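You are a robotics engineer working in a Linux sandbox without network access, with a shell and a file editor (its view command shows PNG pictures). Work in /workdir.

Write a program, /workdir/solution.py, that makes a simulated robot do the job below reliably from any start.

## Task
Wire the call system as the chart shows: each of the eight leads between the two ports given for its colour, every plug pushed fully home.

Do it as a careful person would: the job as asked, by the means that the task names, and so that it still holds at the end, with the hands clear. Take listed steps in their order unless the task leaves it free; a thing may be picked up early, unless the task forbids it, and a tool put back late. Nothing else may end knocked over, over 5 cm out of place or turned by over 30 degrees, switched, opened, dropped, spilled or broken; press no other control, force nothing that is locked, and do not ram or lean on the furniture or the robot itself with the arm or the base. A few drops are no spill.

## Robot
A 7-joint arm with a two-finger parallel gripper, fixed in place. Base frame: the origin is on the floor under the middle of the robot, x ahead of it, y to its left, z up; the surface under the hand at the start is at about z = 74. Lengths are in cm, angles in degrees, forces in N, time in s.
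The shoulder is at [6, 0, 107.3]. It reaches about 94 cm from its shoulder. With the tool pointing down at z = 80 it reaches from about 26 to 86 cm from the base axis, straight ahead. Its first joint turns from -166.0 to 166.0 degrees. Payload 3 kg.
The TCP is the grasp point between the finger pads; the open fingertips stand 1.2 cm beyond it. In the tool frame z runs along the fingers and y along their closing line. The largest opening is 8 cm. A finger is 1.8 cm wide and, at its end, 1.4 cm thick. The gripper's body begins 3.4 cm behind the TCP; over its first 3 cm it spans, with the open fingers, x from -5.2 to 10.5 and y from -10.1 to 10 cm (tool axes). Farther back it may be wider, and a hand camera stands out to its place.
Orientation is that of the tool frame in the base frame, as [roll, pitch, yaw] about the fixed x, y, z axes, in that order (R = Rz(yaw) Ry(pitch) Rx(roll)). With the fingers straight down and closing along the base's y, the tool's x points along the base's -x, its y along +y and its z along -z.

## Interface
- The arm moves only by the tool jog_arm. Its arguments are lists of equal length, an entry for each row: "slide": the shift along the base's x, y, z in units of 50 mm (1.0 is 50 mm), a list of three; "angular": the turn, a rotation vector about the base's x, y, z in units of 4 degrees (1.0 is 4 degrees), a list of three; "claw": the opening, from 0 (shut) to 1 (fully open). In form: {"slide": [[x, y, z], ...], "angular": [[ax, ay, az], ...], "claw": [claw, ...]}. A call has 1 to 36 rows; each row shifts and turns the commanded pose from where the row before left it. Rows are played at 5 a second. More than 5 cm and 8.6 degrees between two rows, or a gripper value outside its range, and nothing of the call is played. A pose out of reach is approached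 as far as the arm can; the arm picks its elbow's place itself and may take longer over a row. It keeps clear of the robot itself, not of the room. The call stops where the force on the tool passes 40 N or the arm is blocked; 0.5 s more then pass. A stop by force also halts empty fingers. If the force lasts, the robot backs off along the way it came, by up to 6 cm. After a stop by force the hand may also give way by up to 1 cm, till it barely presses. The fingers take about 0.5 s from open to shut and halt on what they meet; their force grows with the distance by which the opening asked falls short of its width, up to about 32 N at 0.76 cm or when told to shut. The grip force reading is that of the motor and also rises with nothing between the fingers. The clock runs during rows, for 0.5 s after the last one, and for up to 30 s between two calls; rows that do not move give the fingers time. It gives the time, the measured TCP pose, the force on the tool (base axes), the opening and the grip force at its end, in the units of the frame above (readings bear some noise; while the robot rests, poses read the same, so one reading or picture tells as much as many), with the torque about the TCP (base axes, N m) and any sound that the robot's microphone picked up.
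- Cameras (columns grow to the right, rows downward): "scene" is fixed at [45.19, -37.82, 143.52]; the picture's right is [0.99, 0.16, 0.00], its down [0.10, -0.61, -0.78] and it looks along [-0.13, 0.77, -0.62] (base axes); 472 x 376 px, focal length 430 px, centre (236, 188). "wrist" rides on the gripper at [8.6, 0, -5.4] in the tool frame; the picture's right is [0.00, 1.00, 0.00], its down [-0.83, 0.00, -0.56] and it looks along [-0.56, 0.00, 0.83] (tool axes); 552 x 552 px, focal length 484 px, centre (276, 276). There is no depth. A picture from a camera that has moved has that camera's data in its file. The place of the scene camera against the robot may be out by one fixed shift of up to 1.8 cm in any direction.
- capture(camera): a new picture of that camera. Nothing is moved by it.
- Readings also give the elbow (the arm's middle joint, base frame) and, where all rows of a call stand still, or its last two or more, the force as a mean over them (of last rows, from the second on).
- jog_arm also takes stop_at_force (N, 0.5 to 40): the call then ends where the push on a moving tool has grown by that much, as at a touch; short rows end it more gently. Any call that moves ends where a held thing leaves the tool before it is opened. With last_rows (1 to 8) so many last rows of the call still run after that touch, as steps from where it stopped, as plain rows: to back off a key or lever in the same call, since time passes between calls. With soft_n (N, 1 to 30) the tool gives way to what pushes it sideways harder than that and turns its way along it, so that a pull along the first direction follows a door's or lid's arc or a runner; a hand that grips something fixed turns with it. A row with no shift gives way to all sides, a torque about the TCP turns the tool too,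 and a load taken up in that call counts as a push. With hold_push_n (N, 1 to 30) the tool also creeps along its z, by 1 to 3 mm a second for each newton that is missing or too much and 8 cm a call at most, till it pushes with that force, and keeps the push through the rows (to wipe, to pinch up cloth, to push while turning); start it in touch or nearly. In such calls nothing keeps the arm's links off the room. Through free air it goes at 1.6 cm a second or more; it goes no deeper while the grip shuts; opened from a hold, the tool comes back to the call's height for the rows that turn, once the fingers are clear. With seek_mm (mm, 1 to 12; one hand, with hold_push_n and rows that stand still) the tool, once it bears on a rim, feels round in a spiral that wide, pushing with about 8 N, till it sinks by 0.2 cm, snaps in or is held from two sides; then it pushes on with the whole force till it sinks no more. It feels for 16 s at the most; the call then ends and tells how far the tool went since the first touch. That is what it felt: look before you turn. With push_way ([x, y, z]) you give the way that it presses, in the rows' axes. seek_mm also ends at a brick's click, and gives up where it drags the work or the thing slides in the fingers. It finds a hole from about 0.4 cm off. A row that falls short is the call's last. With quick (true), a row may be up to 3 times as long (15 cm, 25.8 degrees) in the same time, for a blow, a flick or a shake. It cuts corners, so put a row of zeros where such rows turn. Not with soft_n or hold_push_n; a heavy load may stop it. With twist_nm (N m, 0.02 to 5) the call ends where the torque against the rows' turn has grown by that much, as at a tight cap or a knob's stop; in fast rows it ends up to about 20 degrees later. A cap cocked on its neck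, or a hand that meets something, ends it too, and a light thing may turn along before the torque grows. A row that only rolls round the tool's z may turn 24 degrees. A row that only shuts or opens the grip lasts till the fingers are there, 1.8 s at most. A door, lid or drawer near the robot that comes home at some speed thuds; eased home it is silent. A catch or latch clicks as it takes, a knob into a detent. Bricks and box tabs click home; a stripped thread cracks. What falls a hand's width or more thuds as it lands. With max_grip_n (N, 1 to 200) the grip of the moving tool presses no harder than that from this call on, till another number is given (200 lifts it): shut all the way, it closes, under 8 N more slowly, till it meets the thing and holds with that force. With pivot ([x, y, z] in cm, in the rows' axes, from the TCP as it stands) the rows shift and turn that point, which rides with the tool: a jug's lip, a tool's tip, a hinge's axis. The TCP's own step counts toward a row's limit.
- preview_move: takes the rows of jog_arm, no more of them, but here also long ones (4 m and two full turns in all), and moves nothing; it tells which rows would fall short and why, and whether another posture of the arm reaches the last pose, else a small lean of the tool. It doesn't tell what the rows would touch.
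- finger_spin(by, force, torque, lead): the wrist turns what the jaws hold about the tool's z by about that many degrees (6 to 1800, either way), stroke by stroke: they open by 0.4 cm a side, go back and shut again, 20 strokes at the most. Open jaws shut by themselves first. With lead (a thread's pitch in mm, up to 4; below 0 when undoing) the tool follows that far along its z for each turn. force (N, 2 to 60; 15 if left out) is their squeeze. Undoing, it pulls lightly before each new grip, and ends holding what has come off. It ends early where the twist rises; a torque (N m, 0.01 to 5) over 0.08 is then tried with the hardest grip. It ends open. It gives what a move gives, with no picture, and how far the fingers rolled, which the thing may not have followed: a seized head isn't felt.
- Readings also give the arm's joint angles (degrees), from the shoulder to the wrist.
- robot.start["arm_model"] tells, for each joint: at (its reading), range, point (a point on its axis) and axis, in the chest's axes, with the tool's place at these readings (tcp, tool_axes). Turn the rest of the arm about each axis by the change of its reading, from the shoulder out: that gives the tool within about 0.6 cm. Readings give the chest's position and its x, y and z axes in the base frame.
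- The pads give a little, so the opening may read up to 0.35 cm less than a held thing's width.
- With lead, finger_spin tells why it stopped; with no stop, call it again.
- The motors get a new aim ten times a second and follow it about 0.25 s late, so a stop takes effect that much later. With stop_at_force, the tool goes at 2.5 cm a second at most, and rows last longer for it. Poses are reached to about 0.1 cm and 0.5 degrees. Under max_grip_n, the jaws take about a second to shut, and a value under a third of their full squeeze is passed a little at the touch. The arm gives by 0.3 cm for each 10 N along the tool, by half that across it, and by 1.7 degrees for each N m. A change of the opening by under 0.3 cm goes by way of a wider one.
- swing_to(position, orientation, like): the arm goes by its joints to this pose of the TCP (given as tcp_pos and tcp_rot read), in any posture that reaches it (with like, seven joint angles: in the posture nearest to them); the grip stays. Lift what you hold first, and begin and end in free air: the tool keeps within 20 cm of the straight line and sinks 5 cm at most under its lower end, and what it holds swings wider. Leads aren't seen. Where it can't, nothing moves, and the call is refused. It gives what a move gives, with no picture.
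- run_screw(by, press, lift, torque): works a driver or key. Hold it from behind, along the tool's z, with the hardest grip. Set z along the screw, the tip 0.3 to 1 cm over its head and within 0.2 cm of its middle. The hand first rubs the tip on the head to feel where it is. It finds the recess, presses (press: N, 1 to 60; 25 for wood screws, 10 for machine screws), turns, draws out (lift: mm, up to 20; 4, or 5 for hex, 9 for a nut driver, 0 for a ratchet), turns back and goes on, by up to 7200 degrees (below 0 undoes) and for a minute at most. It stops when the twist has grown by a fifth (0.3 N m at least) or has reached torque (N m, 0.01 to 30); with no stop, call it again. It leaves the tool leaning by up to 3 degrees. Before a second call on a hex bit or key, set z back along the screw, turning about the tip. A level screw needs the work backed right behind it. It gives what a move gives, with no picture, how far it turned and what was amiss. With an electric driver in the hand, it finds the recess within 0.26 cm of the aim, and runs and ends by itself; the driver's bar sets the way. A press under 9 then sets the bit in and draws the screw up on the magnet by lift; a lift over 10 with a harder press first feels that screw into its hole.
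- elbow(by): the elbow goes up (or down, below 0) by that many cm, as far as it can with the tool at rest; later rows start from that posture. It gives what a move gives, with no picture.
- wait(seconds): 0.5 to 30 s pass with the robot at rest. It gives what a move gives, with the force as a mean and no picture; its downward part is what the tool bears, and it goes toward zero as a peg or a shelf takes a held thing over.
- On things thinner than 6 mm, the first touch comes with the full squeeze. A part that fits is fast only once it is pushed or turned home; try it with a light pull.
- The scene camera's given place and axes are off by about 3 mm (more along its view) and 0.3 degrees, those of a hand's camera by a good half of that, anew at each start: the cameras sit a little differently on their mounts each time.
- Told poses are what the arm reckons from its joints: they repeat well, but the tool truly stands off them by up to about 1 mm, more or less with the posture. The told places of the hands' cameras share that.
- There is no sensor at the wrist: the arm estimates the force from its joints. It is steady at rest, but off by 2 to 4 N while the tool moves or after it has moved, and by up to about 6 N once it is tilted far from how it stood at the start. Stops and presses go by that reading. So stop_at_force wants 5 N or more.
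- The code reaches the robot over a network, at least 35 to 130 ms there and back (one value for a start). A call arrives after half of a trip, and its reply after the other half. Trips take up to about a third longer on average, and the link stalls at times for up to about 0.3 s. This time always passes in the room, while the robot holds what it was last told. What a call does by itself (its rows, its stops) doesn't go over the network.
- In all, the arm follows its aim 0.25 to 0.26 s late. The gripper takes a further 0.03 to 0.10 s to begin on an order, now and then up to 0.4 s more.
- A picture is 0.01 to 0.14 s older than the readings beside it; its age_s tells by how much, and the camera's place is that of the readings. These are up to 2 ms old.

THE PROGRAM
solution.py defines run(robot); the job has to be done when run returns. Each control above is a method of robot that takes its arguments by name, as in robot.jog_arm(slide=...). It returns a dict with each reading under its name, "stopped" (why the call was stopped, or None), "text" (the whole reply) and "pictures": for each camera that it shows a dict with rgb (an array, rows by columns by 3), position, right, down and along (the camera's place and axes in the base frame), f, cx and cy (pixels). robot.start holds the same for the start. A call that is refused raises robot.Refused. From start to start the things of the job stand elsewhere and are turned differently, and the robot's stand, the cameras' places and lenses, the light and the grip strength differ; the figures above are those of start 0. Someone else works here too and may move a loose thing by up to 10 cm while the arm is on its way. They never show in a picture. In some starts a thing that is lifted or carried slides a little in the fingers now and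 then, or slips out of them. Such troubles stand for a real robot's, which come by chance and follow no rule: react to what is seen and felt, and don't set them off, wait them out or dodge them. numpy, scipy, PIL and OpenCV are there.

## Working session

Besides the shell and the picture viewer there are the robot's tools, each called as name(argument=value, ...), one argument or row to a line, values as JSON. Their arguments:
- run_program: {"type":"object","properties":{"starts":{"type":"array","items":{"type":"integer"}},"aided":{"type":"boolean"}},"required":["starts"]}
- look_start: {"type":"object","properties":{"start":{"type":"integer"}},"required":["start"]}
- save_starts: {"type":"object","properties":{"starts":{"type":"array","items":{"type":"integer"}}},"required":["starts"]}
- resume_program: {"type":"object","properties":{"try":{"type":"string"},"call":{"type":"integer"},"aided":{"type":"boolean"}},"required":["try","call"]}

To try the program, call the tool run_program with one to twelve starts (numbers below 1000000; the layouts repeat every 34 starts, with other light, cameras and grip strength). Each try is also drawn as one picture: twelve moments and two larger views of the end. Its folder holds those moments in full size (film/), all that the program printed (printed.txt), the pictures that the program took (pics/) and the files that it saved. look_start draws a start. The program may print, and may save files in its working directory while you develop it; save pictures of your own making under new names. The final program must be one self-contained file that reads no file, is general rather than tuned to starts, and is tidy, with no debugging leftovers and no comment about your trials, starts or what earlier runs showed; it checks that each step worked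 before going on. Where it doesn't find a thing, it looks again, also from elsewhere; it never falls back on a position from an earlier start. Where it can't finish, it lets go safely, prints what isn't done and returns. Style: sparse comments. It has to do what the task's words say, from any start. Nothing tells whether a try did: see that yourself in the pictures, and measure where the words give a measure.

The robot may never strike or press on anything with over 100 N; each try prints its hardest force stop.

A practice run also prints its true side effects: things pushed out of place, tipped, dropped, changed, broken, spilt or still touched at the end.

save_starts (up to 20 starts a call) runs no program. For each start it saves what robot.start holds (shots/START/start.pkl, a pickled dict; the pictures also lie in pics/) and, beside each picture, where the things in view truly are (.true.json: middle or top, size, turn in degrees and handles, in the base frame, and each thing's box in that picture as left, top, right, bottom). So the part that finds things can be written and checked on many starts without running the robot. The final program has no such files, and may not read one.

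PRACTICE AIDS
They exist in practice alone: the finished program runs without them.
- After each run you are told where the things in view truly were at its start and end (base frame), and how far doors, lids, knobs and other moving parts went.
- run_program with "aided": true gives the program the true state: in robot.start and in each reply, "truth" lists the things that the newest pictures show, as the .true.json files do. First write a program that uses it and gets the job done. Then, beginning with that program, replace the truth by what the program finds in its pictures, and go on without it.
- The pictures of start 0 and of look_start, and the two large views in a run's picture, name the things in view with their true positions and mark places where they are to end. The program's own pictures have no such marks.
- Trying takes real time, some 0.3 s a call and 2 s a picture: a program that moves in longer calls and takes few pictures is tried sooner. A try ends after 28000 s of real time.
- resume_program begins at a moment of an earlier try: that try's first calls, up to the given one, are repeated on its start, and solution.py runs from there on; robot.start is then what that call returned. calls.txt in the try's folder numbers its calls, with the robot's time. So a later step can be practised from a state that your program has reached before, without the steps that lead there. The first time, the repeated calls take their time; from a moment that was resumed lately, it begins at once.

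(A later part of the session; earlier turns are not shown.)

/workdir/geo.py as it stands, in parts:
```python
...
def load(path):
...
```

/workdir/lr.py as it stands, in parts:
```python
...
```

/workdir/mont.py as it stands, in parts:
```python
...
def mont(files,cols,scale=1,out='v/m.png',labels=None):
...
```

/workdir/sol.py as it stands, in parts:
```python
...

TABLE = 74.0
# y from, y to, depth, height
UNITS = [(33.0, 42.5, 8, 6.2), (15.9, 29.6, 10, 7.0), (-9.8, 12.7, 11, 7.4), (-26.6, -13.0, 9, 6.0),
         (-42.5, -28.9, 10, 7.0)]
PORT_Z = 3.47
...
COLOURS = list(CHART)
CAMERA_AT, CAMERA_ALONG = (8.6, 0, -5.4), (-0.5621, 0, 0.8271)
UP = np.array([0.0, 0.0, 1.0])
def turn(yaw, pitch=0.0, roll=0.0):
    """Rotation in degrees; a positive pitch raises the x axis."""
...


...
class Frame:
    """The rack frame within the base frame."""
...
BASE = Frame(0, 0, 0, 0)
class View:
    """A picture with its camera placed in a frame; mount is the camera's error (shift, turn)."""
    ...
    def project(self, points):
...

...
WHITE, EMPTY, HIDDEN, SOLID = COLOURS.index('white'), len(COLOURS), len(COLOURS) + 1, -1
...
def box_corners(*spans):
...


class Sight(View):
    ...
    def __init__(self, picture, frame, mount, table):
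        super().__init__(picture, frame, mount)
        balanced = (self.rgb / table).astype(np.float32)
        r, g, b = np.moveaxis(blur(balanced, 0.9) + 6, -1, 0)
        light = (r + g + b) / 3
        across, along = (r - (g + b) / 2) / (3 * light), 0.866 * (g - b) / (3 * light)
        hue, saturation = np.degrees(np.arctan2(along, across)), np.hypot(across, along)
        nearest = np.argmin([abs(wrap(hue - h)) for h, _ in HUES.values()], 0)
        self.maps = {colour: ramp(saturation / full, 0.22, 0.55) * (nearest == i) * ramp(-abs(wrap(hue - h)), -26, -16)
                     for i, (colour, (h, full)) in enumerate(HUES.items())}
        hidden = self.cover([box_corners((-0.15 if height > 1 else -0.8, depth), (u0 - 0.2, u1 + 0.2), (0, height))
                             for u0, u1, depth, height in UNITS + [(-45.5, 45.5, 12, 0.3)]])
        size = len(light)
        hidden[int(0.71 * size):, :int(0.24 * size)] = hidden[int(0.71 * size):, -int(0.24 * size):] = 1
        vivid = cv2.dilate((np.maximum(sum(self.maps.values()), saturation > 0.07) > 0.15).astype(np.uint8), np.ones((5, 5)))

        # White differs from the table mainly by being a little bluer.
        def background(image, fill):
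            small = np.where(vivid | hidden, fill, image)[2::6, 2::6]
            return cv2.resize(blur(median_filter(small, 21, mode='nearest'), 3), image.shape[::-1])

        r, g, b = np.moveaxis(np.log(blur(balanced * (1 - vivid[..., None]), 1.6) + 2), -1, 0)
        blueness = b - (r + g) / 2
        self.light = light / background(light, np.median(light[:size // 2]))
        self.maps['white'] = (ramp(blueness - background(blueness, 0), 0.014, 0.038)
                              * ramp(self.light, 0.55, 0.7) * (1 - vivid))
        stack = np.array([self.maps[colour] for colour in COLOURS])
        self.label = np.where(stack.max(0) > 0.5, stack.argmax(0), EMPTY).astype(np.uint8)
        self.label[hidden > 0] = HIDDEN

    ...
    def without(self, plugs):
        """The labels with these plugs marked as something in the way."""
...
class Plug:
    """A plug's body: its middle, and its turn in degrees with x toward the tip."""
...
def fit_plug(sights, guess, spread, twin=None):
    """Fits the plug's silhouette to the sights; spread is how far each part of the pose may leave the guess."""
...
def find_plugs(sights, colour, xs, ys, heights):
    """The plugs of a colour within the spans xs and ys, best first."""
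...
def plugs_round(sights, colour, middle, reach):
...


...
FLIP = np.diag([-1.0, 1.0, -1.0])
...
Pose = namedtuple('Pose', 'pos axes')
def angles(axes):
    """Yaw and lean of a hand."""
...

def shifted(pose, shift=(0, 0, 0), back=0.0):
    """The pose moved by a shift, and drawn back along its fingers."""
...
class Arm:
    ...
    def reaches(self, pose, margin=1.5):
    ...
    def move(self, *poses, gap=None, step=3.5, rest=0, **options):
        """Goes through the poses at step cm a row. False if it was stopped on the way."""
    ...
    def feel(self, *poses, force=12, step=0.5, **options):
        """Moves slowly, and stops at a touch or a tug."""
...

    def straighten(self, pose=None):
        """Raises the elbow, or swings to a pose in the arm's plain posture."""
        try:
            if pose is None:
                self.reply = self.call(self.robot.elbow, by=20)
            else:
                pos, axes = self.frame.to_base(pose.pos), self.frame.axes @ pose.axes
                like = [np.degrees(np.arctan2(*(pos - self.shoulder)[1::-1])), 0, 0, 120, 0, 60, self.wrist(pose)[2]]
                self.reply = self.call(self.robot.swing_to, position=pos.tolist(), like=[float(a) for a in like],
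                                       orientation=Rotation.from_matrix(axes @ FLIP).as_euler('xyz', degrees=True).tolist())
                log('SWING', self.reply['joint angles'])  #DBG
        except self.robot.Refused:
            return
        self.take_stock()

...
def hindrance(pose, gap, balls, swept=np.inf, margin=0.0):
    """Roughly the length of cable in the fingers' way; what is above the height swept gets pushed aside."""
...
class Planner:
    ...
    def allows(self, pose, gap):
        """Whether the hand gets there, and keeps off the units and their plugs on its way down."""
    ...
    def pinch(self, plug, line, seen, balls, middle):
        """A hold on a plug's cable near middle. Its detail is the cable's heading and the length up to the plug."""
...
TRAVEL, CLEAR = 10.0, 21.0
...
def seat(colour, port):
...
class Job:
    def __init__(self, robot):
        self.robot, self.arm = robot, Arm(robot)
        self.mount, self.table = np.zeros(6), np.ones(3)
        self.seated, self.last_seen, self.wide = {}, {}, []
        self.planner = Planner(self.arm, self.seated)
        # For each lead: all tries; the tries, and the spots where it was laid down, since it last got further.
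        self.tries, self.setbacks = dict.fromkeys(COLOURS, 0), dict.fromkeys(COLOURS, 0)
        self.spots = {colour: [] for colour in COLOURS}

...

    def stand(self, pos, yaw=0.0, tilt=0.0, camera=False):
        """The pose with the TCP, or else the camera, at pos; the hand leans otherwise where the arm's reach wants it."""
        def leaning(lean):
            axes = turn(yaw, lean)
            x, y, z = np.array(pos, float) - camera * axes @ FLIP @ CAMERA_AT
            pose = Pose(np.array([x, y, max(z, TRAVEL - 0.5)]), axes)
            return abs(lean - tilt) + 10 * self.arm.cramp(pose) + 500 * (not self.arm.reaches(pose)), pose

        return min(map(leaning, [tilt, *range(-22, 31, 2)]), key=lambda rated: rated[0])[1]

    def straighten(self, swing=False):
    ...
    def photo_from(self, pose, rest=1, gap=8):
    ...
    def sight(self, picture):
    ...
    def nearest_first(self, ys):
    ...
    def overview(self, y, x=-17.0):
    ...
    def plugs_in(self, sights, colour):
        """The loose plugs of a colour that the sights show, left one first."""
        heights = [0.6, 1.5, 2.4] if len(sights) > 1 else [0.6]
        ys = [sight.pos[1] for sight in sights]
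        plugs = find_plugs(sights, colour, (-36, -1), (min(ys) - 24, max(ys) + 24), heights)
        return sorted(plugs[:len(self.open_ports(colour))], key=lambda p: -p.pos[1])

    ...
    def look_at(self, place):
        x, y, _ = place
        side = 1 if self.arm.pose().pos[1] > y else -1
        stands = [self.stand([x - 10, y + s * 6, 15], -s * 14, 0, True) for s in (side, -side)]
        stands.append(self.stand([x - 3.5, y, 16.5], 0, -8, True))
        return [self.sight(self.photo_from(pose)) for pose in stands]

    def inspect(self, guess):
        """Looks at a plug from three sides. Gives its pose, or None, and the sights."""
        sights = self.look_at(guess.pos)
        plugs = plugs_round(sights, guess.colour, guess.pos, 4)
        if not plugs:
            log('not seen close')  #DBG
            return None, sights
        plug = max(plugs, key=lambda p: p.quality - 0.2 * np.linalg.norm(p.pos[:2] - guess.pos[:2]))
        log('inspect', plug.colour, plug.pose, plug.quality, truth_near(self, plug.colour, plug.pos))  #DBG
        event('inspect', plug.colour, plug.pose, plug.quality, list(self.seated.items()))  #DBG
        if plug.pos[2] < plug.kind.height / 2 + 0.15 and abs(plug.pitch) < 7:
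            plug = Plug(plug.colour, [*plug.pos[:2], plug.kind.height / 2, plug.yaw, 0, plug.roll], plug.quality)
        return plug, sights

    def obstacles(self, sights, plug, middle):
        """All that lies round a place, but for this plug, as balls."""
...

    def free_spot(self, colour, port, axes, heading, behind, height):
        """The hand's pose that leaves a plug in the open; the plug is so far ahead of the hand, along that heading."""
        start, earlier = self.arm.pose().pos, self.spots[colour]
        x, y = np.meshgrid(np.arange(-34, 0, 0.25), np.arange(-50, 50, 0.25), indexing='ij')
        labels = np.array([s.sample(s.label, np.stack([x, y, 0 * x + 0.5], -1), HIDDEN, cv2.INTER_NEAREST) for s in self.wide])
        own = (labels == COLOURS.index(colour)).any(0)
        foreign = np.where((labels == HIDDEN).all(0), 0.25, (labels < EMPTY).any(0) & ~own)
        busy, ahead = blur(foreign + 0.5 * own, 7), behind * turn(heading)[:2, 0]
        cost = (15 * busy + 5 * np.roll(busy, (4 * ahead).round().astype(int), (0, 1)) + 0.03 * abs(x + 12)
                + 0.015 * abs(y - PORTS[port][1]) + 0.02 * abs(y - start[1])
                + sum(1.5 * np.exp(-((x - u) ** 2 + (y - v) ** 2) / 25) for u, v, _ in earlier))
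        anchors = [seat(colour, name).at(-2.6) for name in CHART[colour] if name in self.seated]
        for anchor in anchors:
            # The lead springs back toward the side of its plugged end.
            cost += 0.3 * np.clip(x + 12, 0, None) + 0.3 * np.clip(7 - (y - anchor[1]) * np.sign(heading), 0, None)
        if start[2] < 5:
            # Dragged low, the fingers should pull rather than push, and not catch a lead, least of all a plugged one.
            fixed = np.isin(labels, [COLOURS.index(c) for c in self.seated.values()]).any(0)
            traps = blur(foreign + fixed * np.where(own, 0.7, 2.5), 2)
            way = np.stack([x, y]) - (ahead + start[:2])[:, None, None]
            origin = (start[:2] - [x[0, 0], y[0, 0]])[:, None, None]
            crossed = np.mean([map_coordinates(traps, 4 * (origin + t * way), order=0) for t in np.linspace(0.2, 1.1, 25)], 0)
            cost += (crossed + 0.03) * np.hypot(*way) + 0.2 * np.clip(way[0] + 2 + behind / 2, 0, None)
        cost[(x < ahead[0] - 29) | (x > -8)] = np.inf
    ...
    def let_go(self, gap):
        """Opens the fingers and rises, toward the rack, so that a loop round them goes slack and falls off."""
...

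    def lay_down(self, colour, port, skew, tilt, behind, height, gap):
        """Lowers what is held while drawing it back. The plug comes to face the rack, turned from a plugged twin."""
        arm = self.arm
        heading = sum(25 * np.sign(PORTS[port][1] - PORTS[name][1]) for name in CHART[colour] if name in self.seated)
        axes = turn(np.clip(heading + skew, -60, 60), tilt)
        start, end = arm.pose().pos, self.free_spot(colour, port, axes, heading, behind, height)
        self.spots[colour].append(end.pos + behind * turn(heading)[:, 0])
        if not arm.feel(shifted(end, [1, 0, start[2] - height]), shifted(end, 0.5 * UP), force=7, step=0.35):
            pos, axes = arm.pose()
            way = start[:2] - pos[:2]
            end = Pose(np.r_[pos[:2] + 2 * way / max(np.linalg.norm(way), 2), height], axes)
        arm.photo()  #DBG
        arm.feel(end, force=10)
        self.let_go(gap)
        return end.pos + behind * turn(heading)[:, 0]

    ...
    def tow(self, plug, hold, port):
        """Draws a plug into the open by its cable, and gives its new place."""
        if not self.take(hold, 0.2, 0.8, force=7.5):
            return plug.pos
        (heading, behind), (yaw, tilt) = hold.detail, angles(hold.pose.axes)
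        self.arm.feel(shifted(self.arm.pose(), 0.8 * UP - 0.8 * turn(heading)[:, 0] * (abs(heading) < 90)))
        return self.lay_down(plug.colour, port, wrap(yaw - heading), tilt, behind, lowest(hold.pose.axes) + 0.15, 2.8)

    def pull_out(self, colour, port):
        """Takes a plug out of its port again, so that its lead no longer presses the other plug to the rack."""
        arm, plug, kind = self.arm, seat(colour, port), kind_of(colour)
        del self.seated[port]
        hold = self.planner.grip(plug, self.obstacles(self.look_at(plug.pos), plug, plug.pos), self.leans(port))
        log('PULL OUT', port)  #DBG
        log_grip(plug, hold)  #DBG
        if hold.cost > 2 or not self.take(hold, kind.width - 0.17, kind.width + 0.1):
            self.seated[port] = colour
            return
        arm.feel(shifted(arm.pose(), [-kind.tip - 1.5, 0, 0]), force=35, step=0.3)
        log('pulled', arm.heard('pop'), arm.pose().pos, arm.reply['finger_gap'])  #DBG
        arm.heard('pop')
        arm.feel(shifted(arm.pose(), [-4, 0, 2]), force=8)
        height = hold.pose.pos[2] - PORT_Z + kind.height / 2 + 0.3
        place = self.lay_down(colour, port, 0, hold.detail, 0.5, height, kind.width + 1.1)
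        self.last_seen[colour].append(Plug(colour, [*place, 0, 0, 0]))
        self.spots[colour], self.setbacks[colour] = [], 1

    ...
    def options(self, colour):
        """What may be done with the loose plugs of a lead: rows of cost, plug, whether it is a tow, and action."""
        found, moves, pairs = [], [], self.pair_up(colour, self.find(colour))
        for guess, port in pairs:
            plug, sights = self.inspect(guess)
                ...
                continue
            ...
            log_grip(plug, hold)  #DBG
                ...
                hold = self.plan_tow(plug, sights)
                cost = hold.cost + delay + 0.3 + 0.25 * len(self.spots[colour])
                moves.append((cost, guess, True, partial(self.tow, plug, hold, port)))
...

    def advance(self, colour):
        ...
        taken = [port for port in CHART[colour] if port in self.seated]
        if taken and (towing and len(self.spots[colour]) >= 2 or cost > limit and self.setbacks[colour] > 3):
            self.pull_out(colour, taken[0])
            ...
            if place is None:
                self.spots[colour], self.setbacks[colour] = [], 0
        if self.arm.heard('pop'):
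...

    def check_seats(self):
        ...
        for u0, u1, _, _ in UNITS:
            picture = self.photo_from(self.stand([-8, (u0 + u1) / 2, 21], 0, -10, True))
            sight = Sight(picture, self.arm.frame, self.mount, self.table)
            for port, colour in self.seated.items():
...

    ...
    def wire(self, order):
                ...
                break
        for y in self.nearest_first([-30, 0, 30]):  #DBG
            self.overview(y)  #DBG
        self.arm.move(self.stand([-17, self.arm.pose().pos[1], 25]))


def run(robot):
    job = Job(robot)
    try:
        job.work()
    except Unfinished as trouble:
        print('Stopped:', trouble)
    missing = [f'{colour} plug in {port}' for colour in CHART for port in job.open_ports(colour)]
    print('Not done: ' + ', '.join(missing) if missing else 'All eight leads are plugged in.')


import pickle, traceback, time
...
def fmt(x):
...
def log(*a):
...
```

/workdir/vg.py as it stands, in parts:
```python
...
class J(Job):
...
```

```bash
cd /workdir; grep -v -E "^0 |seat " runs/023_start12/log.txt | cut -c1-170
```

```text
1001 #0 find blue 1 (([-1.68 -12.37 0.58 54.15] 0.83))
1007 #3 inspect blue [-1.71 -12.38 0.65 54.74 1.96 -6.37] 0.84 
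1007 #3 grip none
1013 #6 pinch 0.25 [-6.19 -16.12 1.28] [8.73 0.00] gap 1.57 head/behind (8.73 6.10) entry [0.00 0.00]
1023 #6 take 0.35 [0.03 -0.09 0.02] (0.70 -0.70 3.00)
1024 #6 spot -18.00 -22.00 hand [-23.53 -19.42 1.35] [-25.00 -0.00] 2.58
1031 #6   !move [-17.04 -18.63 2.11] None (3.10 0.10 0.00) stopped in row 32: the force on the tool changed by as much as was asked; the commanded pose now lies on the ro
1047 #8 find blue 1 (([-3.94 -21.55 0.52 13.31] 0.87))
1053 #11 inspect blue [-4.03 -21.53 0.60 14.21 2.58 1.37] 0.82 
1053 #11 grip none
1059 #14 pinch 0.39 [-11.51 -20.47 1.28] [-35.79 -0.00] gap 1.60 head/behind (-35.79 8.10) entry [0.00 0.00]
1069 #14 take 0.35 [0.01 0.02 0.07] (-0.20 -0.40 0.50)
1071 #14 spot -11.00 -15.00 hand [-18.34 -11.58 1.35] [-25.00 -0.00] 2.80
1076 #14   !move [-16.31 -13.03 2.21] None (3.40 -0.20 -0.80) stopped in row 26: the force on the tool changed by as much as was asked; the commanded pose now lies on the
1092 #16 find blue 1 (([-2.13 -16.89 0.56 42.83] 0.86))
1098 #19 inspect blue [-2.23 -16.89 0.56 43.41 0.70 -4.47] 0.85 
1098 #19 grip none
1105 #22 pinch 0.46 [-10.27 -19.10 1.28] [-12.59 -0.00] gap 1.50 head/behind (-12.59 9.10) entry [0.00 0.00]
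1111 #25 PULL OUT computer NET
1111 #25 grip 0.00 rel [-0.45 0.00 0.97] skew 0.00 gap 2.58 lean 6 entry [0.00 0.00]
1120 #25 take 1.54 [-0.04 -0.04 0.03] (1.00 0.90 -0.20)
1123 #25   !move [-4.71 -2.80 4.51] pop (1.60 1.30 -1.70) None
1123 #25 pulled True [-4.71 -2.80 4.51] 1.54
1125 #25 spot -12.00 -4.00 hand [-12.50 -4.00 1.87] [0.00 6.00] 0.13
1145 #27 find blue 1 (([-9.80 -3.36 0.50 24.60] 0.81) ([-2.08 -16.89 0.55 49.44] 0.85))
1152 #30 inspect blue [-2.07 -16.88 0.58 48.81 0.71 -4.85] 0.85 
1152 #30 grip none
1158 #33 inspect blue [-9.90 -3.49 0.97 22.28 -15.17 -11.84] 0.78 
1158 #33 grip 0.04 rel [-0.46 -0.21 0.99] skew 0.00 gap 2.69 lean 6 entry [0.00 0.00]
1165 #36 pinch 0.77 [-10.18 -20.95 1.28] [10.81 0.00] gap 1.57 head/behind (10.81 9.60) entry [-0.70 1.21]
1172 #39 pinch 0.05 [-12.68 -4.63 1.51] [30.30 0.00] gap 1.64 head/behind (30.30 3.10) entry [0.00 0.00]
1182 #39 take 1.70 [-0.02 -0.04 -0.07] (1.60 -0.70 -0.30)
1195 #41 find blue 1 (([-9.82 -3.40 0.51 24.67] 0.81) ([-2.10 -16.92 0.56 49.10] 0.86))
1201 #44 inspect blue [-2.04 -16.88 0.52 48.75 0.57 -4.64] 0.87 
1201 #44 grip none
1208 #47 inspect blue [-9.91 -3.50 0.99 22.22 -15.58 -12.17] 0.78 
1208 #47 grip 0.71 rel [-0.86 -0.22 1.00] skew 0.00 gap 2.70 lean 6 entry [0.00 0.00]
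1214 #50 pinch 0.78 [-10.15 -20.95 1.28] [10.74 0.00] gap 1.57 head/behind (10.74 9.60) entry [-0.70 1.21]
1221 #53 pinch 0.05 [-12.69 -4.63 1.49] [30.22 0.00] gap 1.64 head/behind (30.22 3.10) entry [0.00 0.00]
1232 #53 take 0.35 [-0.06 0.08 0.03] (0.80 -0.70 -0.20)
1233 #53 spot -12.00 -16.00 hand [-21.60 -16.00 1.35] [0.00 0.00] 2.04
1238 #53   !move [-17.18 -17.69 2.18] None (3.50 0.80 0.40) stopped in row 23: the force on the tool changed by as much as was asked; the commanded pose now lies on the r
1255 #55 find blue 1 (([-6.02 -8.65 0.54 -10.94] 0.76) ([-7.27 -14.92 0.50 51.33] 0.88))
1260 #58 inspect blue [-6.19 -8.71 1.05 -8.42 -15.81 -3.88] 0.80 
1260 #58 grip 2.44 rel [-1.07 -0.07 0.89] skew 12.00 gap 3.00 lean 20 entry [-0.00 -2.10]
1268 #61 inspect blue [-7.24 -14.89 0.52 48.48 -1.71 -8.86] 0.87 
1268 #61 grip 0.26 rel [-0.99 -0.11 1.05] skew -12.00 gap 3.07 lean 13 entry [0.00 0.00]
1279 #61 take 1.54 [-0.07 0.03 0.02] (-0.10 0.10 -0.10)
1286 #62 held [0.74 0.00 -1.28] 1.50
1293 #62 insert True [-0.03 0.02 -0.12] it sank and bears again, or is h
1293 #62 SEATED hub NET 1 15
1305 #63 find blue 1 (([-6.13 -8.64 0.54 -14.11] 0.76))
1310 #66 inspect blue [-6.31 -8.67 1.05 -12.33 -15.29 -3.74] 0.80 
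1310 #66 grip 1.57 rel [-0.67 -0.09 0.89] skew 22.00 gap 3.43 lean 20 entry [0.70 -1.21]
1316 #69 pinch 0.91 [-11.74 -9.76 2.58] [45.70 18.00] gap 1.57 head/behind (45.70 6.60) entry [0.00 0.00]
1321 #70 find blue 1 (([-6.12 -8.63 0.54 -14.22] 0.77))
1326 #73 inspect blue [-6.33 -8.65 1.08 -12.16 -15.44 -3.28] 0.80 
1326 #73 grip 1.57 rel [-0.67 -0.08 0.89] skew 22.00 gap 3.43 lean 20 entry [0.70 -1.21]
1332 #76 pinch 0.92 [-11.90 -9.93 2.44] [45.90 -9.00] gap 1.70 head/behind (45.90 6.60) entry [0.00 0.00]
1344 #76 take 0.38 [0.03 0.05 0.01] (1.30 -0.10 -1.00)
1345 #76 spot -12.00 -3.00 hand [-17.98 -5.79 1.48] [25.00 -9.00] 0.40
1350 #76   !move [-18.01 -5.86 1.91] pop (2.90 -0.80 0.10) None
1352 #77   !move [-17.94 -5.86 1.56] None (0.50 -1.10 2.60) stopped in row 2: the force on the tool changed by as much as was asked; the commanded pose now lies on the ro
1384 #85 inspect red [-4.51 -4.96 0.83 15.26 -9.69 -2.00] 0.88 
1384 #85 UNSEATED computer POWER
1388 #86 find blue 1 (([-9.55 -7.81 0.60 -32.23] 0.85))
1394 #89 inspect blue [-9.46 -7.88 0.53 -31.19 -2.34 2.52] 0.81 
1394 #89 grip 1.23 rel [-0.07 0.08 1.21] skew -12.00 gap 3.00 lean 6 entry [0.35 -0.61]
1401 #92 pinch 0.60 [-12.52 -5.89 1.44] [-72.62 -9.00] gap 3.33 head/behind (-17.62 3.60) entry [0.61 0.35]
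1414 #92 take 0.38 [0.00 0.01 0.23] (-1.40 -2.20 6.10)
1415 #92 spot -20.00 -4.00 hand [-23.26 -5.52 1.48] [-30.00 -9.00] 0.72
1437 #94 find blue 1 (([-19.70 -9.48 0.64 -40.60] 0.87))
1443 #97 inspect blue [-19.58 -9.53 0.49 -40.30 -0.59 2.90] 0.84 
1443 #97 grip 0.21 rel [-0.08 0.06 1.21] skew 0.00 gap 2.58 lean 6 entry [0.00 0.00]
1453 #97 take 1.54 [0.06 0.06 -0.02] (0.80 -0.50 0.10)
1467 #98 held [-0.05 -0.00 -1.19] 1.50
1479 #98 insert True [-0.03 -0.02 -0.21] it sank and bears again, or is h
1479 #98 SEATED computer NET 15
1517 #106 find red 8 ()
1525 #109 not seen close
1555 #117 find red 8 ()
1564 #120 not seen close
1594 #128 find red 8 ()
1603 #131 not seen close
1633 #139 find red 8 ()
1642 #142 not seen close
1648 #145 PULL OUT power OUT 1
1648 #145 grip 0.00 rel [-0.46 0.00 1.01] skew 0.00 gap 2.11 lean 6 entry [0.00 0.00]
1657 #145 take 1.06 [-0.01 0.02 -0.11] (1.50 -0.60 -0.80)
1659 #145   !move [-4.43 -31.47 4.32] pop (1.50 0.50 -0.30) None
1659 #145 pulled True [-4.43 -31.47 4.32] 1.06
1661 #145 spot -12.00 -43.00 hand [-12.50 -43.00 1.87] [0.00 6.00] 0.43
1693 #149 find red 3 (([-8.72 -6.69 0.83 45.47] 0.87) ([-12.43 -43.24 0.55 -27.47] 0.67))
1699 #152 inspect red [-8.59 -6.60 0.66 45.95 -5.37 -3.21] 0.78 
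1699 #152 grip 1.51 rel [-0.45 -0.18 1.39] skew 12.00 gap 2.52 lean 20 entry [-1.82 1.05]
1708 #155 inspect red [-12.49 -43.25 0.59 -27.31 -0.43 0.84] 0.83 
1708 #155 grip 0.00 rel [-0.46 0.01 1.01] skew 0.00 gap 2.11 lean 6 entry [0.00 0.00]
1718 #155 take 1.09 [0.10 0.10 0.06] (1.40 -0.30 0.10)
1732 #156 held [0.30 -0.00 -1.11] 1.09
1738 #156 insert True [-0.09 -0.03 -0.03] it sank and bears again, or is h
1738 #156 SEATED power OUT 1 15
1751 #157 find red 1 (([-8.92 -6.40 0.57 20.84] 0.68))
1757 #160 inspect red [-8.91 -6.37 0.60 20.61 -4.15 0.26] 0.73 
1757 #160 grip 1.20 rel [-0.08 0.01 1.25] skew 0.00 gap 2.11 lean 6 entry [-2.42 1.40]
1763 #163 pinch 0.30 [-14.48 -8.77 1.28] [50.60 0.00] gap 2.25 head/behind (30.60 6.10) entry [0.00 0.00]
1776 #163 take 0.35 [0.03 -0.02 0.05] (0.90 0.10 -0.90)
1777 #163 spot -16.00 -18.00 hand [-21.53 -20.58 1.35] [45.00 0.00] 2.30
1802 #165 find red 1 (([-17.44 -15.38 0.61 42.21] 0.84))
1807 #168 inspect red [-17.44 -15.33 0.83 42.23 2.89 -2.86] 0.88 
1807 #168 grip 0.00 rel [-0.46 -0.05 1.06] skew 0.00 gap 2.11 lean 6 entry [0.00 0.00]
1818 #168 take 1.09 [0.00 -0.03 0.04] (1.10 -0.20 -0.90)
1832 #169 held [0.36 0.00 -1.14] 1.09
1837 #169 insert True [-0.12 -0.02 0.03] it sank and bears again, or is h
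1837 #169 SEATED computer POWER 16
```

```bash
cd /workdir; python3 lr.py 4 0.65 023_start12:8,27,55,63,86,99,100,149
```

```text
(no output)
```

View /workdir/v/a.png

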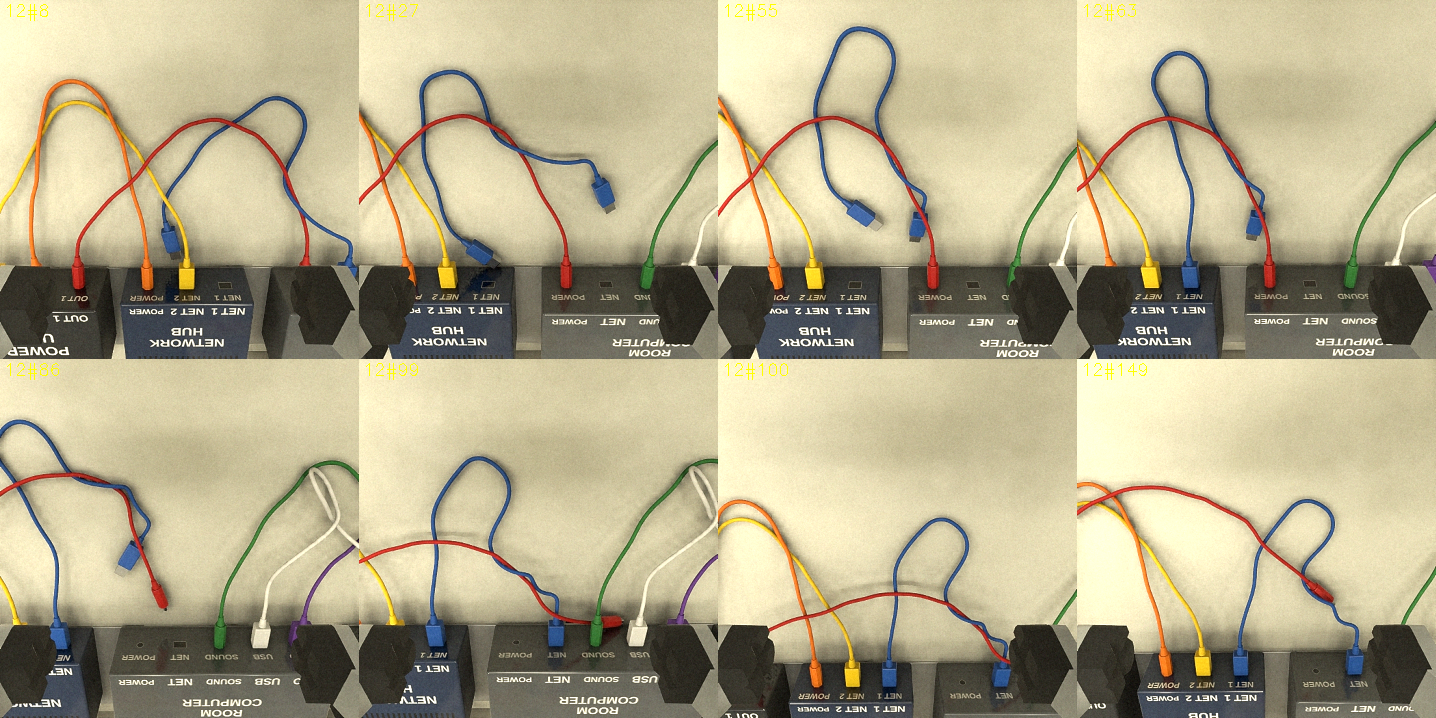

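```bash
cd /workdir; cat > t16.py <<'EOF'
from sol import *; from lr import *
import vg
r=Run('023_start12'); i=6
pin=[e for e in r.ev if e[0]=='pinch' and e[1]==i][0][2]
e=[e for e in r.ev if e[0]=='inspect' and e[1]==3][0]; colour,pose,q,seated=e[2]
S=[r.sight(k) for k in range(1,7)]
for s in S: s.label=s.without([seat(c,port) for port,c in seated])
plug=Plug(colour,pose); line,seen,_,mid=pin[2:6]
B=vg.J(seated).obstacles(S,plug,mid)
class A(vg.A):
    def cramp(s,p): return 0
P=Planner(A(),dict(seated))
def choose(options,balls):
    best={}
    for cost,pose,gap,level,detail in options:
        if P.allows(pose,gap):
            c=cost+hindrance(pose,gap,balls,level)
            if c<best.get(detail[1],(9,))[0]: best[detail[1]]=(c,cost,pose.pos,angles(pose.axes),gap,detail[0])
    for k in sorted(best): print(k,fmt(best[k]))
P.choose=choose; print(np.round(line[:8],1),seen[:8])
P.pinch(plug,line,seen,B,mid)
EOF
python3 t16.py
```

```text
[[ -3.2 -14.5   0.6]
 [ -3.6 -14.9   0.6]
 [ -3.9 -15.2   0.6]
 [ -4.3 -15.5   0.5]
 [ -4.8 -15.7   0.5]
 [ -5.2 -15.9   0.4]
 [ -5.7 -16.1   0.3]
 [ -6.2 -16.1   0.3]] [1.         0.9813359  0.9634214  0.97021015 0.98820174 1.
 1.         0.99960512]
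4.6 (0.58 0.58 [-4.72 -15.74 1.62] [0.00 18.00] 2.23 26.74)
5.6 (0.31 0.30 [-5.67 -16.06 1.44] [0.00 9.00] 2.13 12.73)
6.1 (0.25 0.25 [-6.19 -16.12 1.28] [8.73 0.00] 1.57 8.73)
6.6 (0.28 0.28 [-6.68 -16.18 1.28] [4.73 0.00] 1.57 4.73)
7.1 (0.32 0.32 [-7.18 -16.23 1.28] [2.73 0.00] 1.64 2.73)
7.6 (0.35 0.35 [-7.68 -16.22 1.28] [0.73 0.00] 1.57 0.73)
8.1 (0.38 0.38 [-8.18 -16.21 1.28] [-1.26 -0.00] 1.50 -1.26)
8.6 (0.44 0.44 [-8.67 -16.20 1.28] [-1.26 -0.00] 1.50 -1.26)
9.1 (0.47 0.47 [-9.17 -16.19 1.28] [-1.26 -0.00] 1.50 -1.26)
9.6 (0.50 0.50 [-9.67 -16.18 1.28] [0.73 0.00] 1.57 0.73)
10.1 (0.52 0.52 [-10.17 -16.17 1.28] [2.74 0.00] 1.64 2.74)
```

```bash
cd /workdir; python3 sl.py 018_start14 | cut -c1-120 | head -50; grep -n "find white" runs/018_start14/log.txt | cut -c1-120 | head -8; cat > t17.py <<'EOF'
import sys; from sol import *; from lr import *
ims=[];lab=[]
for a in sys.argv[3:]:
    d,idx=a.split(':'); r=Run(d)
    for i in map(int,idx.split(',')):
        s=r.sight(i); ims+=[r.img(i,1.0),cv2.cvtColor((255*s.maps['white']*(s.label!=HIDDEN)).astype(np.uint8),cv2.COLOR_GRAY2BGR)]; lab+=['#%d'%i,'']
mont(ims,int(sys.argv[1]),float(sys.argv[2]),'v/a.png',lab)
EOF
python3 t17.py 4 0.65 018_start14:0,1,2,3
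```

```text
== runs/018_start14/log.txt ['1463', '#270']
    38 #13 order (yellow orange red blue pink green purple white)
  ok: yellow yellow orange* orange red red blue
    390 #54 find blue 1
    396 #57 inspect blue [-7.4 -8.6 0.6 25.5 -2.6 -1.1] 0.7 
    396 #57 grip 1.54 al -0.05 sk 0 ln 6 [0.00 2.80]
    402 #60 pinch 0.28 [-11.59 -10.64 1.26] [29.56 0.00] gap 1.57 head/behind (29.56 4.60) entry [-1.21 0.70]
    411 #60   !move [-11.5 -10.6 1.3] None (1.1 0.7 -1.2) the force on the tool passed its limit at 40 N (the readings a
    412 #60 take 0.28 [0.01 -0.02 0.06] (1.50 0.00 -0.30)
    413 #60 spot [-12.0 -5.0 1.5] 0.4
  ok: blue pink pink green green purple purple*
    768 #102 find white 6
    773 #103   !reach [-10.8 -59.8 9.6]
    775 #103   !reach [-10.9 -59.7 19.9]
    775 #103 SWING (11.0 9.6 3.0 115.7 -0.9 54.6 -30.5)
    781 #103   !reach [-11.7 -60.7 11.1]
    782 #104   !reach [-11.7 -60.6 11.1]
    783 #104   !reach [-11.8 -60.4 19.9]
    783 #104 SWING (12.4 9.7 1.4 115.6 -0.4 54.6 -31.3)
    789 #104   !reach [-8.2 -54.1 13.6]
    789 #105 not seen close
    794 #108 not seen close
    797 #109 find white 1
    801 #110   !reach [-4.4 -59.0 11.9]
    803 #110 SWING (11.3 9.6 2.6 115.7 -0.8 54.5 -30.5)
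    809 #110   !reach [-8.9 -57.7 13.7]
    810 #111   !reach [-8.9 -57.7 13.7]
    811 #111   !reach [-9.0 -57.5 18.6]
    811 #111 SWING (13.5 9.7 0.2 115.4 0.0 54.8 -31.2)
    817 #111   !reach [-6.4 -52.2 15.7]
    817 #112 not seen close
    820 #113   !reach [-5.4 -57.3 10.7]
    821 #113 SWING (11.5 9.7 2.3 115.6 -0.5 54.5 -30.8)
    827 #113   !reach [-8.8 -57.5 13.0]
    828 #114   !reach [-8.8 -57.5 13.0]
    829 #114   !reach [-8.9 -57.4 19.2]
    829 #114 SWING (12.4 9.7 1.4 115.5 -0.1 54.7 -31.4)
    834 #114   !reach [-6.2 -51.8 15.0]
    834 #115 not seen close
    838 #116 find white 1
    842 #117   !reach [-4.7 -58.7 11.5]
    843 #117 SWING (12.0 9.7 1.7 115.6 -0.2 54.6 -31.3)
    849 #117   !reach [-8.9 -57.9 13.5]
    850 #118   !reach [-8.9 -57.9 13.6]
    851 #118   !reach [-9.0 -57.7 18.5]
    851 #118 SWING (13.2 9.8 0.6 115.4 -0.4 54.9 -31.1)
    857 #118   !reach [-6.4 -52.2 15.6]
    857 #119 not seen close
    860 #120   !reach [-5.4 -57.2 10.8]
    861 #120 SWING (10.3 9.6 3.6 115.7 -0.9 54.4 -30.4)
111:768 #102 find white 6 (([-11.48 -58.44 2.45 -179.11] 0.76) ([-9.21 -59.42 0.60 -8.60] 0.85))
122:797 #109 find white 1 (([-4.34 -59.22 0.67 -2.19] 0.77) ([-3.66 -61.10 0.65 -30.70] 0.83))
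139:838 #116 find white 1 (([-4.27 -59.23 0.64 -6.04] 0.82) ([-3.94 -60.91 0.64 -33.93] 0.80))
156:878 #123 find white 1 (([-4.54 -59.22 0.67 -4.27] 0.76) ([-4.22 -60.89 0.64 -33.99] 0.82))
174:918 #130 find white 1 (([-4.43 -59.24 0.65 -4.77] 0.80) ([-4.13 -60.92 0.64 -35.83] 0.77))
191:958 #137 find white 1 (([-4.64 -59.09 0.69 -0.40] 0.67) ([-3.07 -60.25 0.69 225.60] 0.70))
208:999 #144 find white 1 (([-4.40 -59.27 0.66 -4.18] 0.80) ([-4.13 -60.89 0.64 -34.04] 0.81))
226:1039 #151 find white 1 (([-4.43 -59.22 0.70 -2.87] 0.78) ([-3.85 -60.97 0.62 -28.94] 0.83))
```

View /workdir/v/a.png

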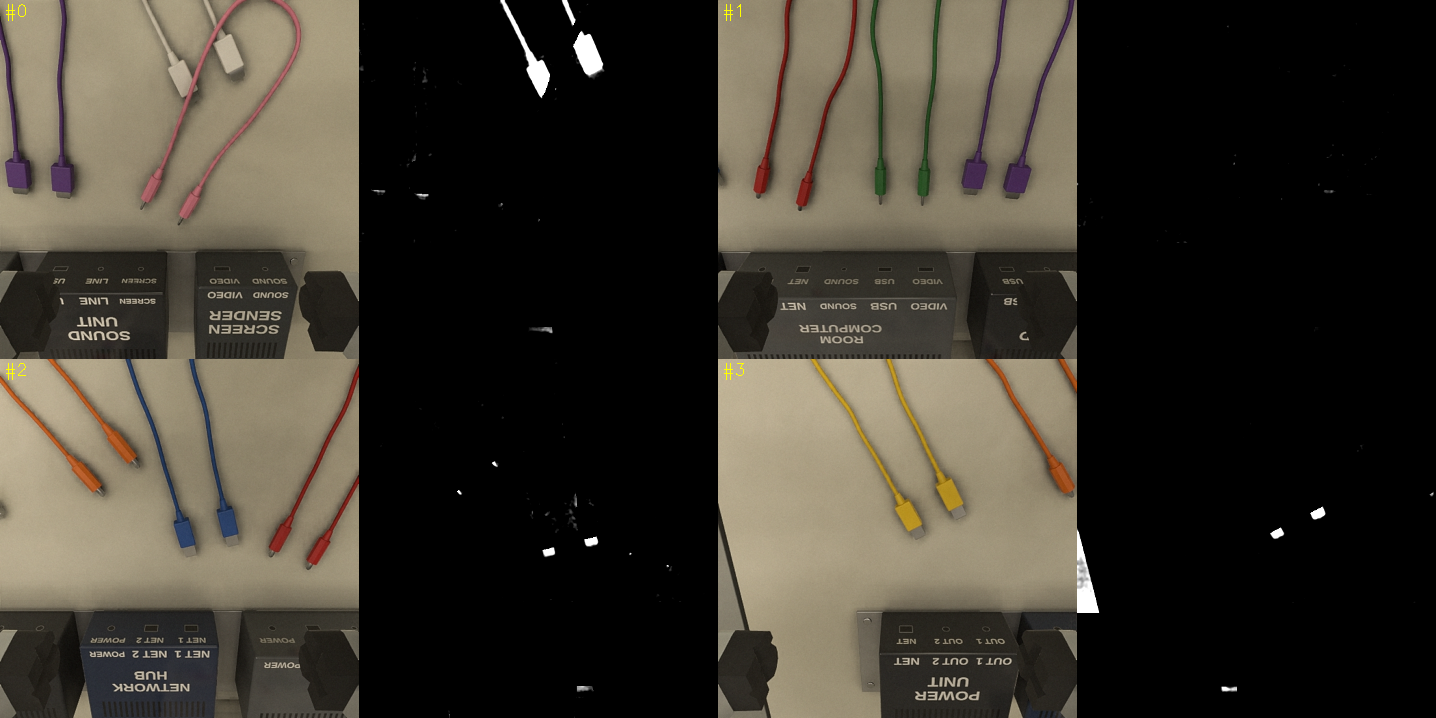

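```bash
cd /workdir; cat > t18.py <<'EOF'
import sys; from sol import *; from lr import *
ims=[];lab=[]
for d in ['018_start14','018_start27','018_start5','018_start7','016_start2','016_start8','016_start11','016_start23']:
    r=Run(d); o,yaw,m,tb=[e for e in r.ev if e[0]=='rig'][-1][2]; fr=Frame(o[0],o[1],yaw,o[2])
    f=sorted(glob.glob(r.d+'/pics/*scene.png'))[0]
    v=View(load(f),fr); im=(cv2.imread(f)*1.3).clip(0,255).astype(np.uint8)
    pts=v.project(np.array([[10,56,0],[-34,56,0],[-34,-56,0],[10,-56,0.]])).round().astype(np.int32)
    cv2.polylines(im,[pts],False,(0,255,255)); ims.append(im); lab.append(d)
mont(ims,4,0.8,'v/a.png',lab)
EOF
python3 t18.py
```

```text
(no output)
```

View /workdir/v/a.png

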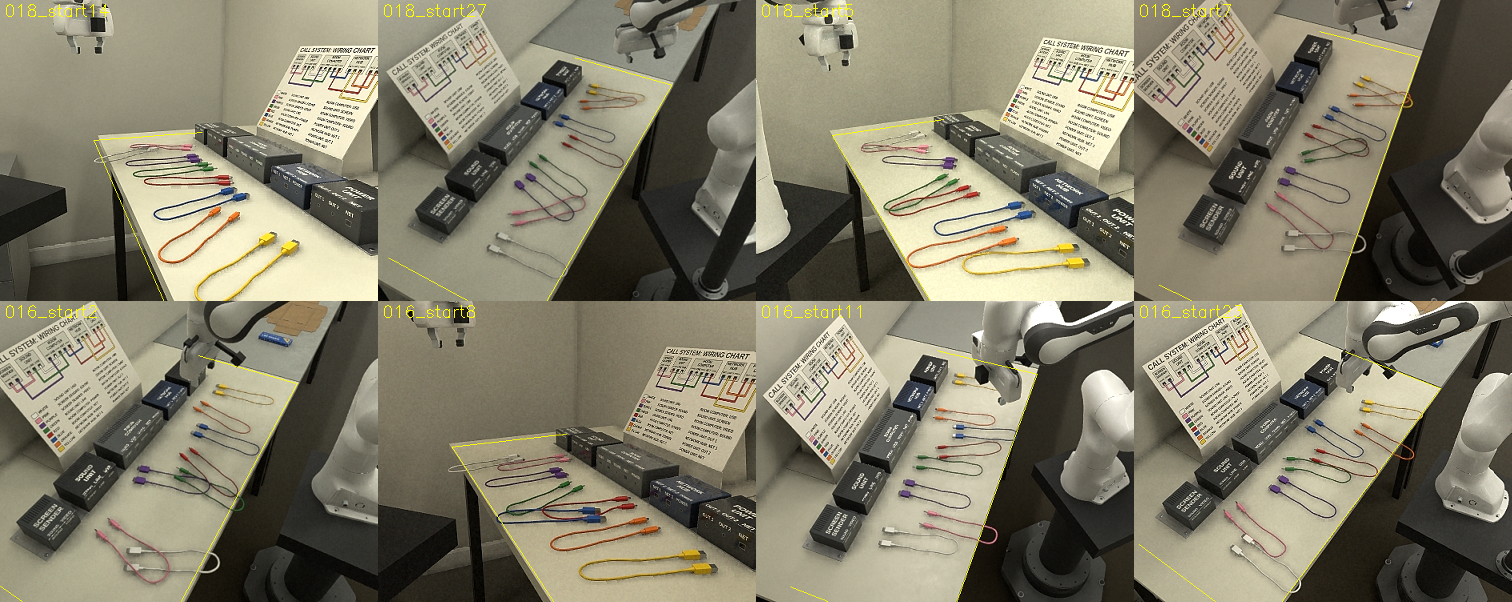

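```bash
cd /workdir; grep -n -E "#(18[3-9]|19[0-9]) " runs/018_start14/log.txt | grep -v "!reach" | cut -c1-150 | head -40; python3 lr.py 4 0.6 018_start14:186,191,192,193
```

```text
304:1226 #183 SWING (11.60 9.60 2.30 115.70 -0.70 54.50 -30.60)
308:1234 #184 SWING (12.60 9.80 1.20 115.40 -0.40 55.00 -31.00)
310:1240 #185 not seen close
311:1247 #186 seat sender SOUND [-0.00 0.00 0.00] 0.52
312:1247 #186 seat sender VIDEO [0.00 -0.05 0.00] 0.69
313:1249 #187 seat sound SCREEN [-0.22 0.07 0.00] 0.63
314:1249 #187 seat sound LINE [-0.01 0.07 -0.00] 0.66
315:1252 #188 seat computer POWER [0.11 -0.04 0.00] 0.64
316:1252 #188 seat computer NET [0.15 -0.03 -0.00] 0.69
317:1252 #188 seat computer SOUND [0.02 0.05 -0.00] 0.65
318:1252 #188 seat computer VIDEO [0.12 0.06 0.00] 0.76
319:1254 #189 seat hub NET 2 [0.03 -0.01 0.00] 0.71
320:1254 #189 seat hub POWER [0.00 -0.01 -0.00] 0.66
321:1254 #189 seat hub NET 1 [0.11 0.01 -0.00] 0.73
322:1256 #190 seat power NET [0.07 -0.01 -0.00] 0.72
323:1256 #190 seat power OUT 2 [-0.24 0.02 0.00] 0.63
324:1256 #190 seat power OUT 1 [0.04 0.04 -0.00] 0.67
326:1266 #192 SWING (85.80 18.40 -2.50 103.20 1.00 58.40 37.80)
328:1271 #193 not seen close
329:1271 #193 UNSEATED sender SOUND
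330:1279 #196 find pink 3 (([-20.39 34.54 1.32 -111.44] 0.51))
331:1286 #199 not seen close
```

View /workdir/v/a.png

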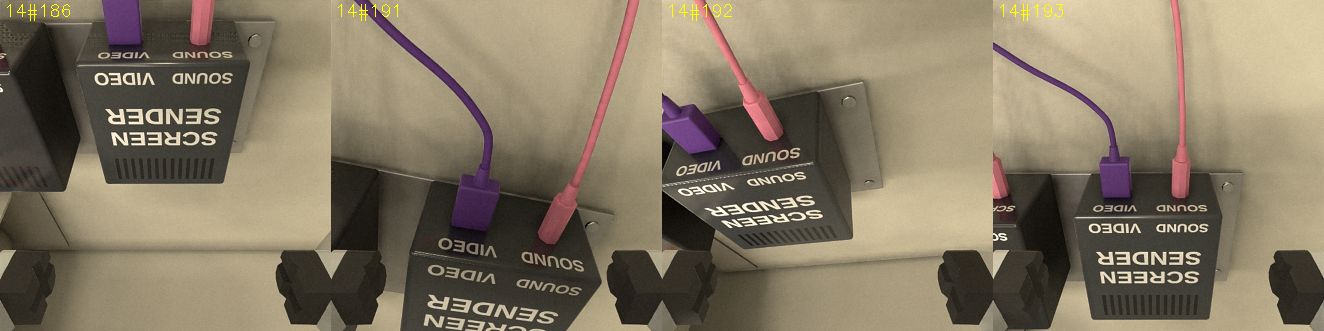

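```bash
cd /workdir; python3 - <<'EOF'
p='src/p0_base.py'; s=open(p).read()
s=s.replace("TABLE = 74.0\n","TABLE, TABLE_FRONT, TABLE_END = 74.0, -34.0, 55.0\n")
open(p,'w').write(s)
p='src/p2_see.py'; s=open(p).read()
s=s.replace('''                             for u0, u1, depth, height in UNITS + [(-45.5, 45.5, 12, 0.3)]])
''','''                             for u0, u1, depth, height in UNITS + [(-45.5, 45.5, 12, 0.3)]]
                            + [box_corners((x, x + 5), (-TABLE_END - 40, -TABLE_END), (0,)) for x in range(-45, 30, 5)])
''')
open(p,'w').write(s)
p='src/p4_job.py'; s=open(p).read()
a=s.index('    def stand('); b=s.index('    def straighten(')
s=s[:a]+'''    def stand(self, pos, yaw=0.0, tilt=0.0, pivot=None):
        """The pose with the TCP at pos. Where the arm's reach wants another lean, it is turned about the pivot."""
        pivot = np.array(pos if pivot is None else pivot, float)

        def leaning(lean):
            axes = turn(yaw, lean)
            x, y, z = pivot + axes @ turn(yaw, tilt).T @ (pos - pivot)
            pose = Pose(np.array([x, y, max(z, TRAVEL - 0.5)]), axes)
            return abs(lean - tilt) + 10 * self.arm.cramp(pose) + 500 * (not self.arm.reaches(pose)), pose

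        return min(map(leaning, [tilt, *range(-22, 31, 2)]), key=lambda rated: rated[0])[1]

    def viewpoint(self, place, camera, yaw, tilt):
        """The pose for a picture of a place with the camera at this point."""
        return self.stand(camera - turn(yaw, tilt) @ FLIP @ CAMERA_AT, yaw, tilt, (np.array(place) + camera) / 2)

'''+s[b:]
s=s.replace('''        stands = [self.stand([x - 10, y + s * 6, 15], -s * 14, 0, True) for s in (side, -side)]
        stands.append(self.stand([x - 3.5, y, 16.5], 0, -8, True))
''','''        stands = [self.viewpoint(place, [x - 10, y + s * 6, 15], -s * 14, 0) for s in (side, -side)]
        stands.append(self.viewpoint(place, [x - 3.5, y, 16.5], 0, -8))
''')
s=s.replace('''            picture = self.photo_from(self.stand([-8, (u0 + u1) / 2, 21], 0, -10, True))
''','''            picture = self.photo_from(self.viewpoint([0, (u0 + u1) / 2, 0], [-8, (u0 + u1) / 2, 21], 0, -10))
''')
s=s.replace('''        plugs = find_plugs(sights, colour, (-36, -1), (min(ys) - 24, max(ys) + 24), heights)
''','''        span = np.clip([min(ys) - 24, max(ys) + 24], 1 - TABLE_END, TABLE_END)
        plugs = find_plugs(sights, colour, (TABLE_FRONT, -0.5), span, heights)
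        plugs = [p for p in plugs if sum(np.linalg.norm(p.pos - place) < 1.5 for place in self.mirages) < 2]
''')
s=s.replace('''        plugs = plugs_round(sights, guess.colour, guess.pos, 4)
        if not plugs:
            log('not seen close')  #DBG
''','''        plugs = plugs_round(sights, guess.colour, guess.pos, 4)
        if guess.pos[2] == PORT_Z:
            plugs += [p for p in [fit_plug(sights, guess, np.array([1, 0.1, 0.1, 2, 2, 2]))] if p.quality > 0.4]
        if not plugs:
            log('not seen close')  #DBG
            self.mirages.append(guess.pos)
''')
s=s.replace("self.seated, self.last_seen, self.wide = {}, {}, []","self.seated, self.last_seen, self.wide, self.mirages = {}, {}, [], []")
s=s.replace('''        # For each lead: all tries; the tries, and the spots where it was laid down, since it last got further.
        self.tries, self.setbacks = dict.fromkeys(COLOURS, 0), dict.fromkeys(COLOURS, 0)
''','''        # For each lead: all its tries, its tries and tows since it last got further, and where it was laid down.
        self.tries, self.setbacks, self.tows = (dict.fromkeys(COLOURS, 0) for _ in range(3))
''')
s=s.replace("self.spots[colour], self.setbacks[colour] = [], 0","self.tows[colour] = self.setbacks[colour] = 0")
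s=s.replace("self.spots[colour], self.setbacks[colour] = [], 1","self.tows[colour], self.setbacks[colour] = 0, 1")
s=s.replace("0.25 * len(self.spots[colour])","0.25 * self.tows[colour]").replace("towing and len(self.spots[colour]) >= 2","towing and self.tows[colour] >= 2")
s=s.replace('''            return plug.pos
        (heading, behind), (yaw, tilt)''','''            return plug.pos
        self.tows[plug.colour] += 1
        (heading, behind), (yaw, tilt)''')
s=s.replace("def free_spot(self, colour, port, axes, heading, behind, height):","def free_spot(self, colour, port, axes, heading, behind, height, depth):")
s=s.replace('''        for anchor in anchors:
            # The lead springs back toward the side of its plugged end.
            cost += 0.3 * np.clip(x + 12, 0, None) + 0.3 * np.clip(7 - (y - anchor[1]) * np.sign(heading), 0, None)
''','''        cost += 0.25 * np.clip(x + depth + 3 * len(anchors), 0, None)
        cost += sum(0.3 * np.clip(7 - (y - anchor[1]) * np.sign(heading), 0, None) for anchor in anchors)
''')
s=s.replace("np.arange(-34, 0, 0.25)","np.arange(TABLE_FRONT, 0, 0.25)")
s=s.replace("def lay_down(self, colour, port, skew, tilt, behind, height, gap):","def lay_down(self, colour, port, skew, tilt, behind, height, gap, depth=9):")
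s=s.replace("self.free_spot(colour, port, axes, heading, behind, height)","self.free_spot(colour, port, axes, heading, behind, height, depth)")
s=s.replace("place = self.lay_down(colour, port, 0, hold.detail, 0.5, height, kind.width + 1.1)","place = self.lay_down(colour, port, 0, hold.detail, 0.5, height, kind.width + 1.1, depth=18)")
s=s.replace("shifted(end, 0.5 * UP), force=7, step=0.35)","shifted(end, 0.5 * UP), force=6, step=0.35)")
s=s.replace('''        for y in self.nearest_first([-30, 0, 30]):  #DBG
            self.overview(y)  #DBG
        self.arm.move(self.stand([-17, self.arm.pose().pos[1], 25]))
''','''        for y in self.nearest_first([-30, 0, 30]):  #DBG
            self.overview(y)  #DBG

    def retire(self):
        """Sets down what the hand may still have, and takes it clear."""
        arm = self.arm
        if arm.frame is BASE:
            return
        if arm.gap == 0:
            x, y, _ = arm.pose().pos
            arm.feel(Pose(np.array([min(x, -7), y, 2.2]), arm.pose().axes), force=6)
        if arm.pose().pos[2] < TRAVEL - 1 or arm.gap == 0:
            self.let_go(3)
        arm.move(self.stand([-17, np.clip(arm.pose().pos[1], -35, 35), 25]))
''')
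s=s.replace('''    except Unfinished as trouble:
        print('Stopped:', trouble)
''','''    except Exception as trouble:
        log(traceback.format_exc())  #DBG
        print('Stopped:', trouble)
    job.retire()
''')
open(p,'w').write(s)
EOF
python3 build.py dev; python3 build.py dev sol.py; python3 -c "import sol"; cat > t19.py <<'EOF'
from sol import *; from lr import *
r=Run('018_start14')
S=[r.sight(k) for k in (191,192,193)]
p=fit_plug(S,seat('pink','sender SOUND'),np.array([1, 0.1, 0.1, 2, 2, 2])); print(p.pose,p.quality)
S=[r.sight(k) for k in range(4)]
print([(p.pose.round(1),p.quality) for p in find_plugs(S,'white',(-34,-.5),(-54,55),[.6,1.5,2.4])])
EOF
python3 t19.py
```

```text
[-1.97521697 40.04139171  3.61729214  0.21554102  1.83646815  1.91664037] 0.41409158648492767
[(array([-20.9,  35.3,   0.7,  28.2,  -5.4,  -1.3]), np.float64(0.829439856668112)), (array([-19. ,  31.2,   0.7,  26.4, -14. ,  -6.9]), np.float64(0.7918963808540727))]
```

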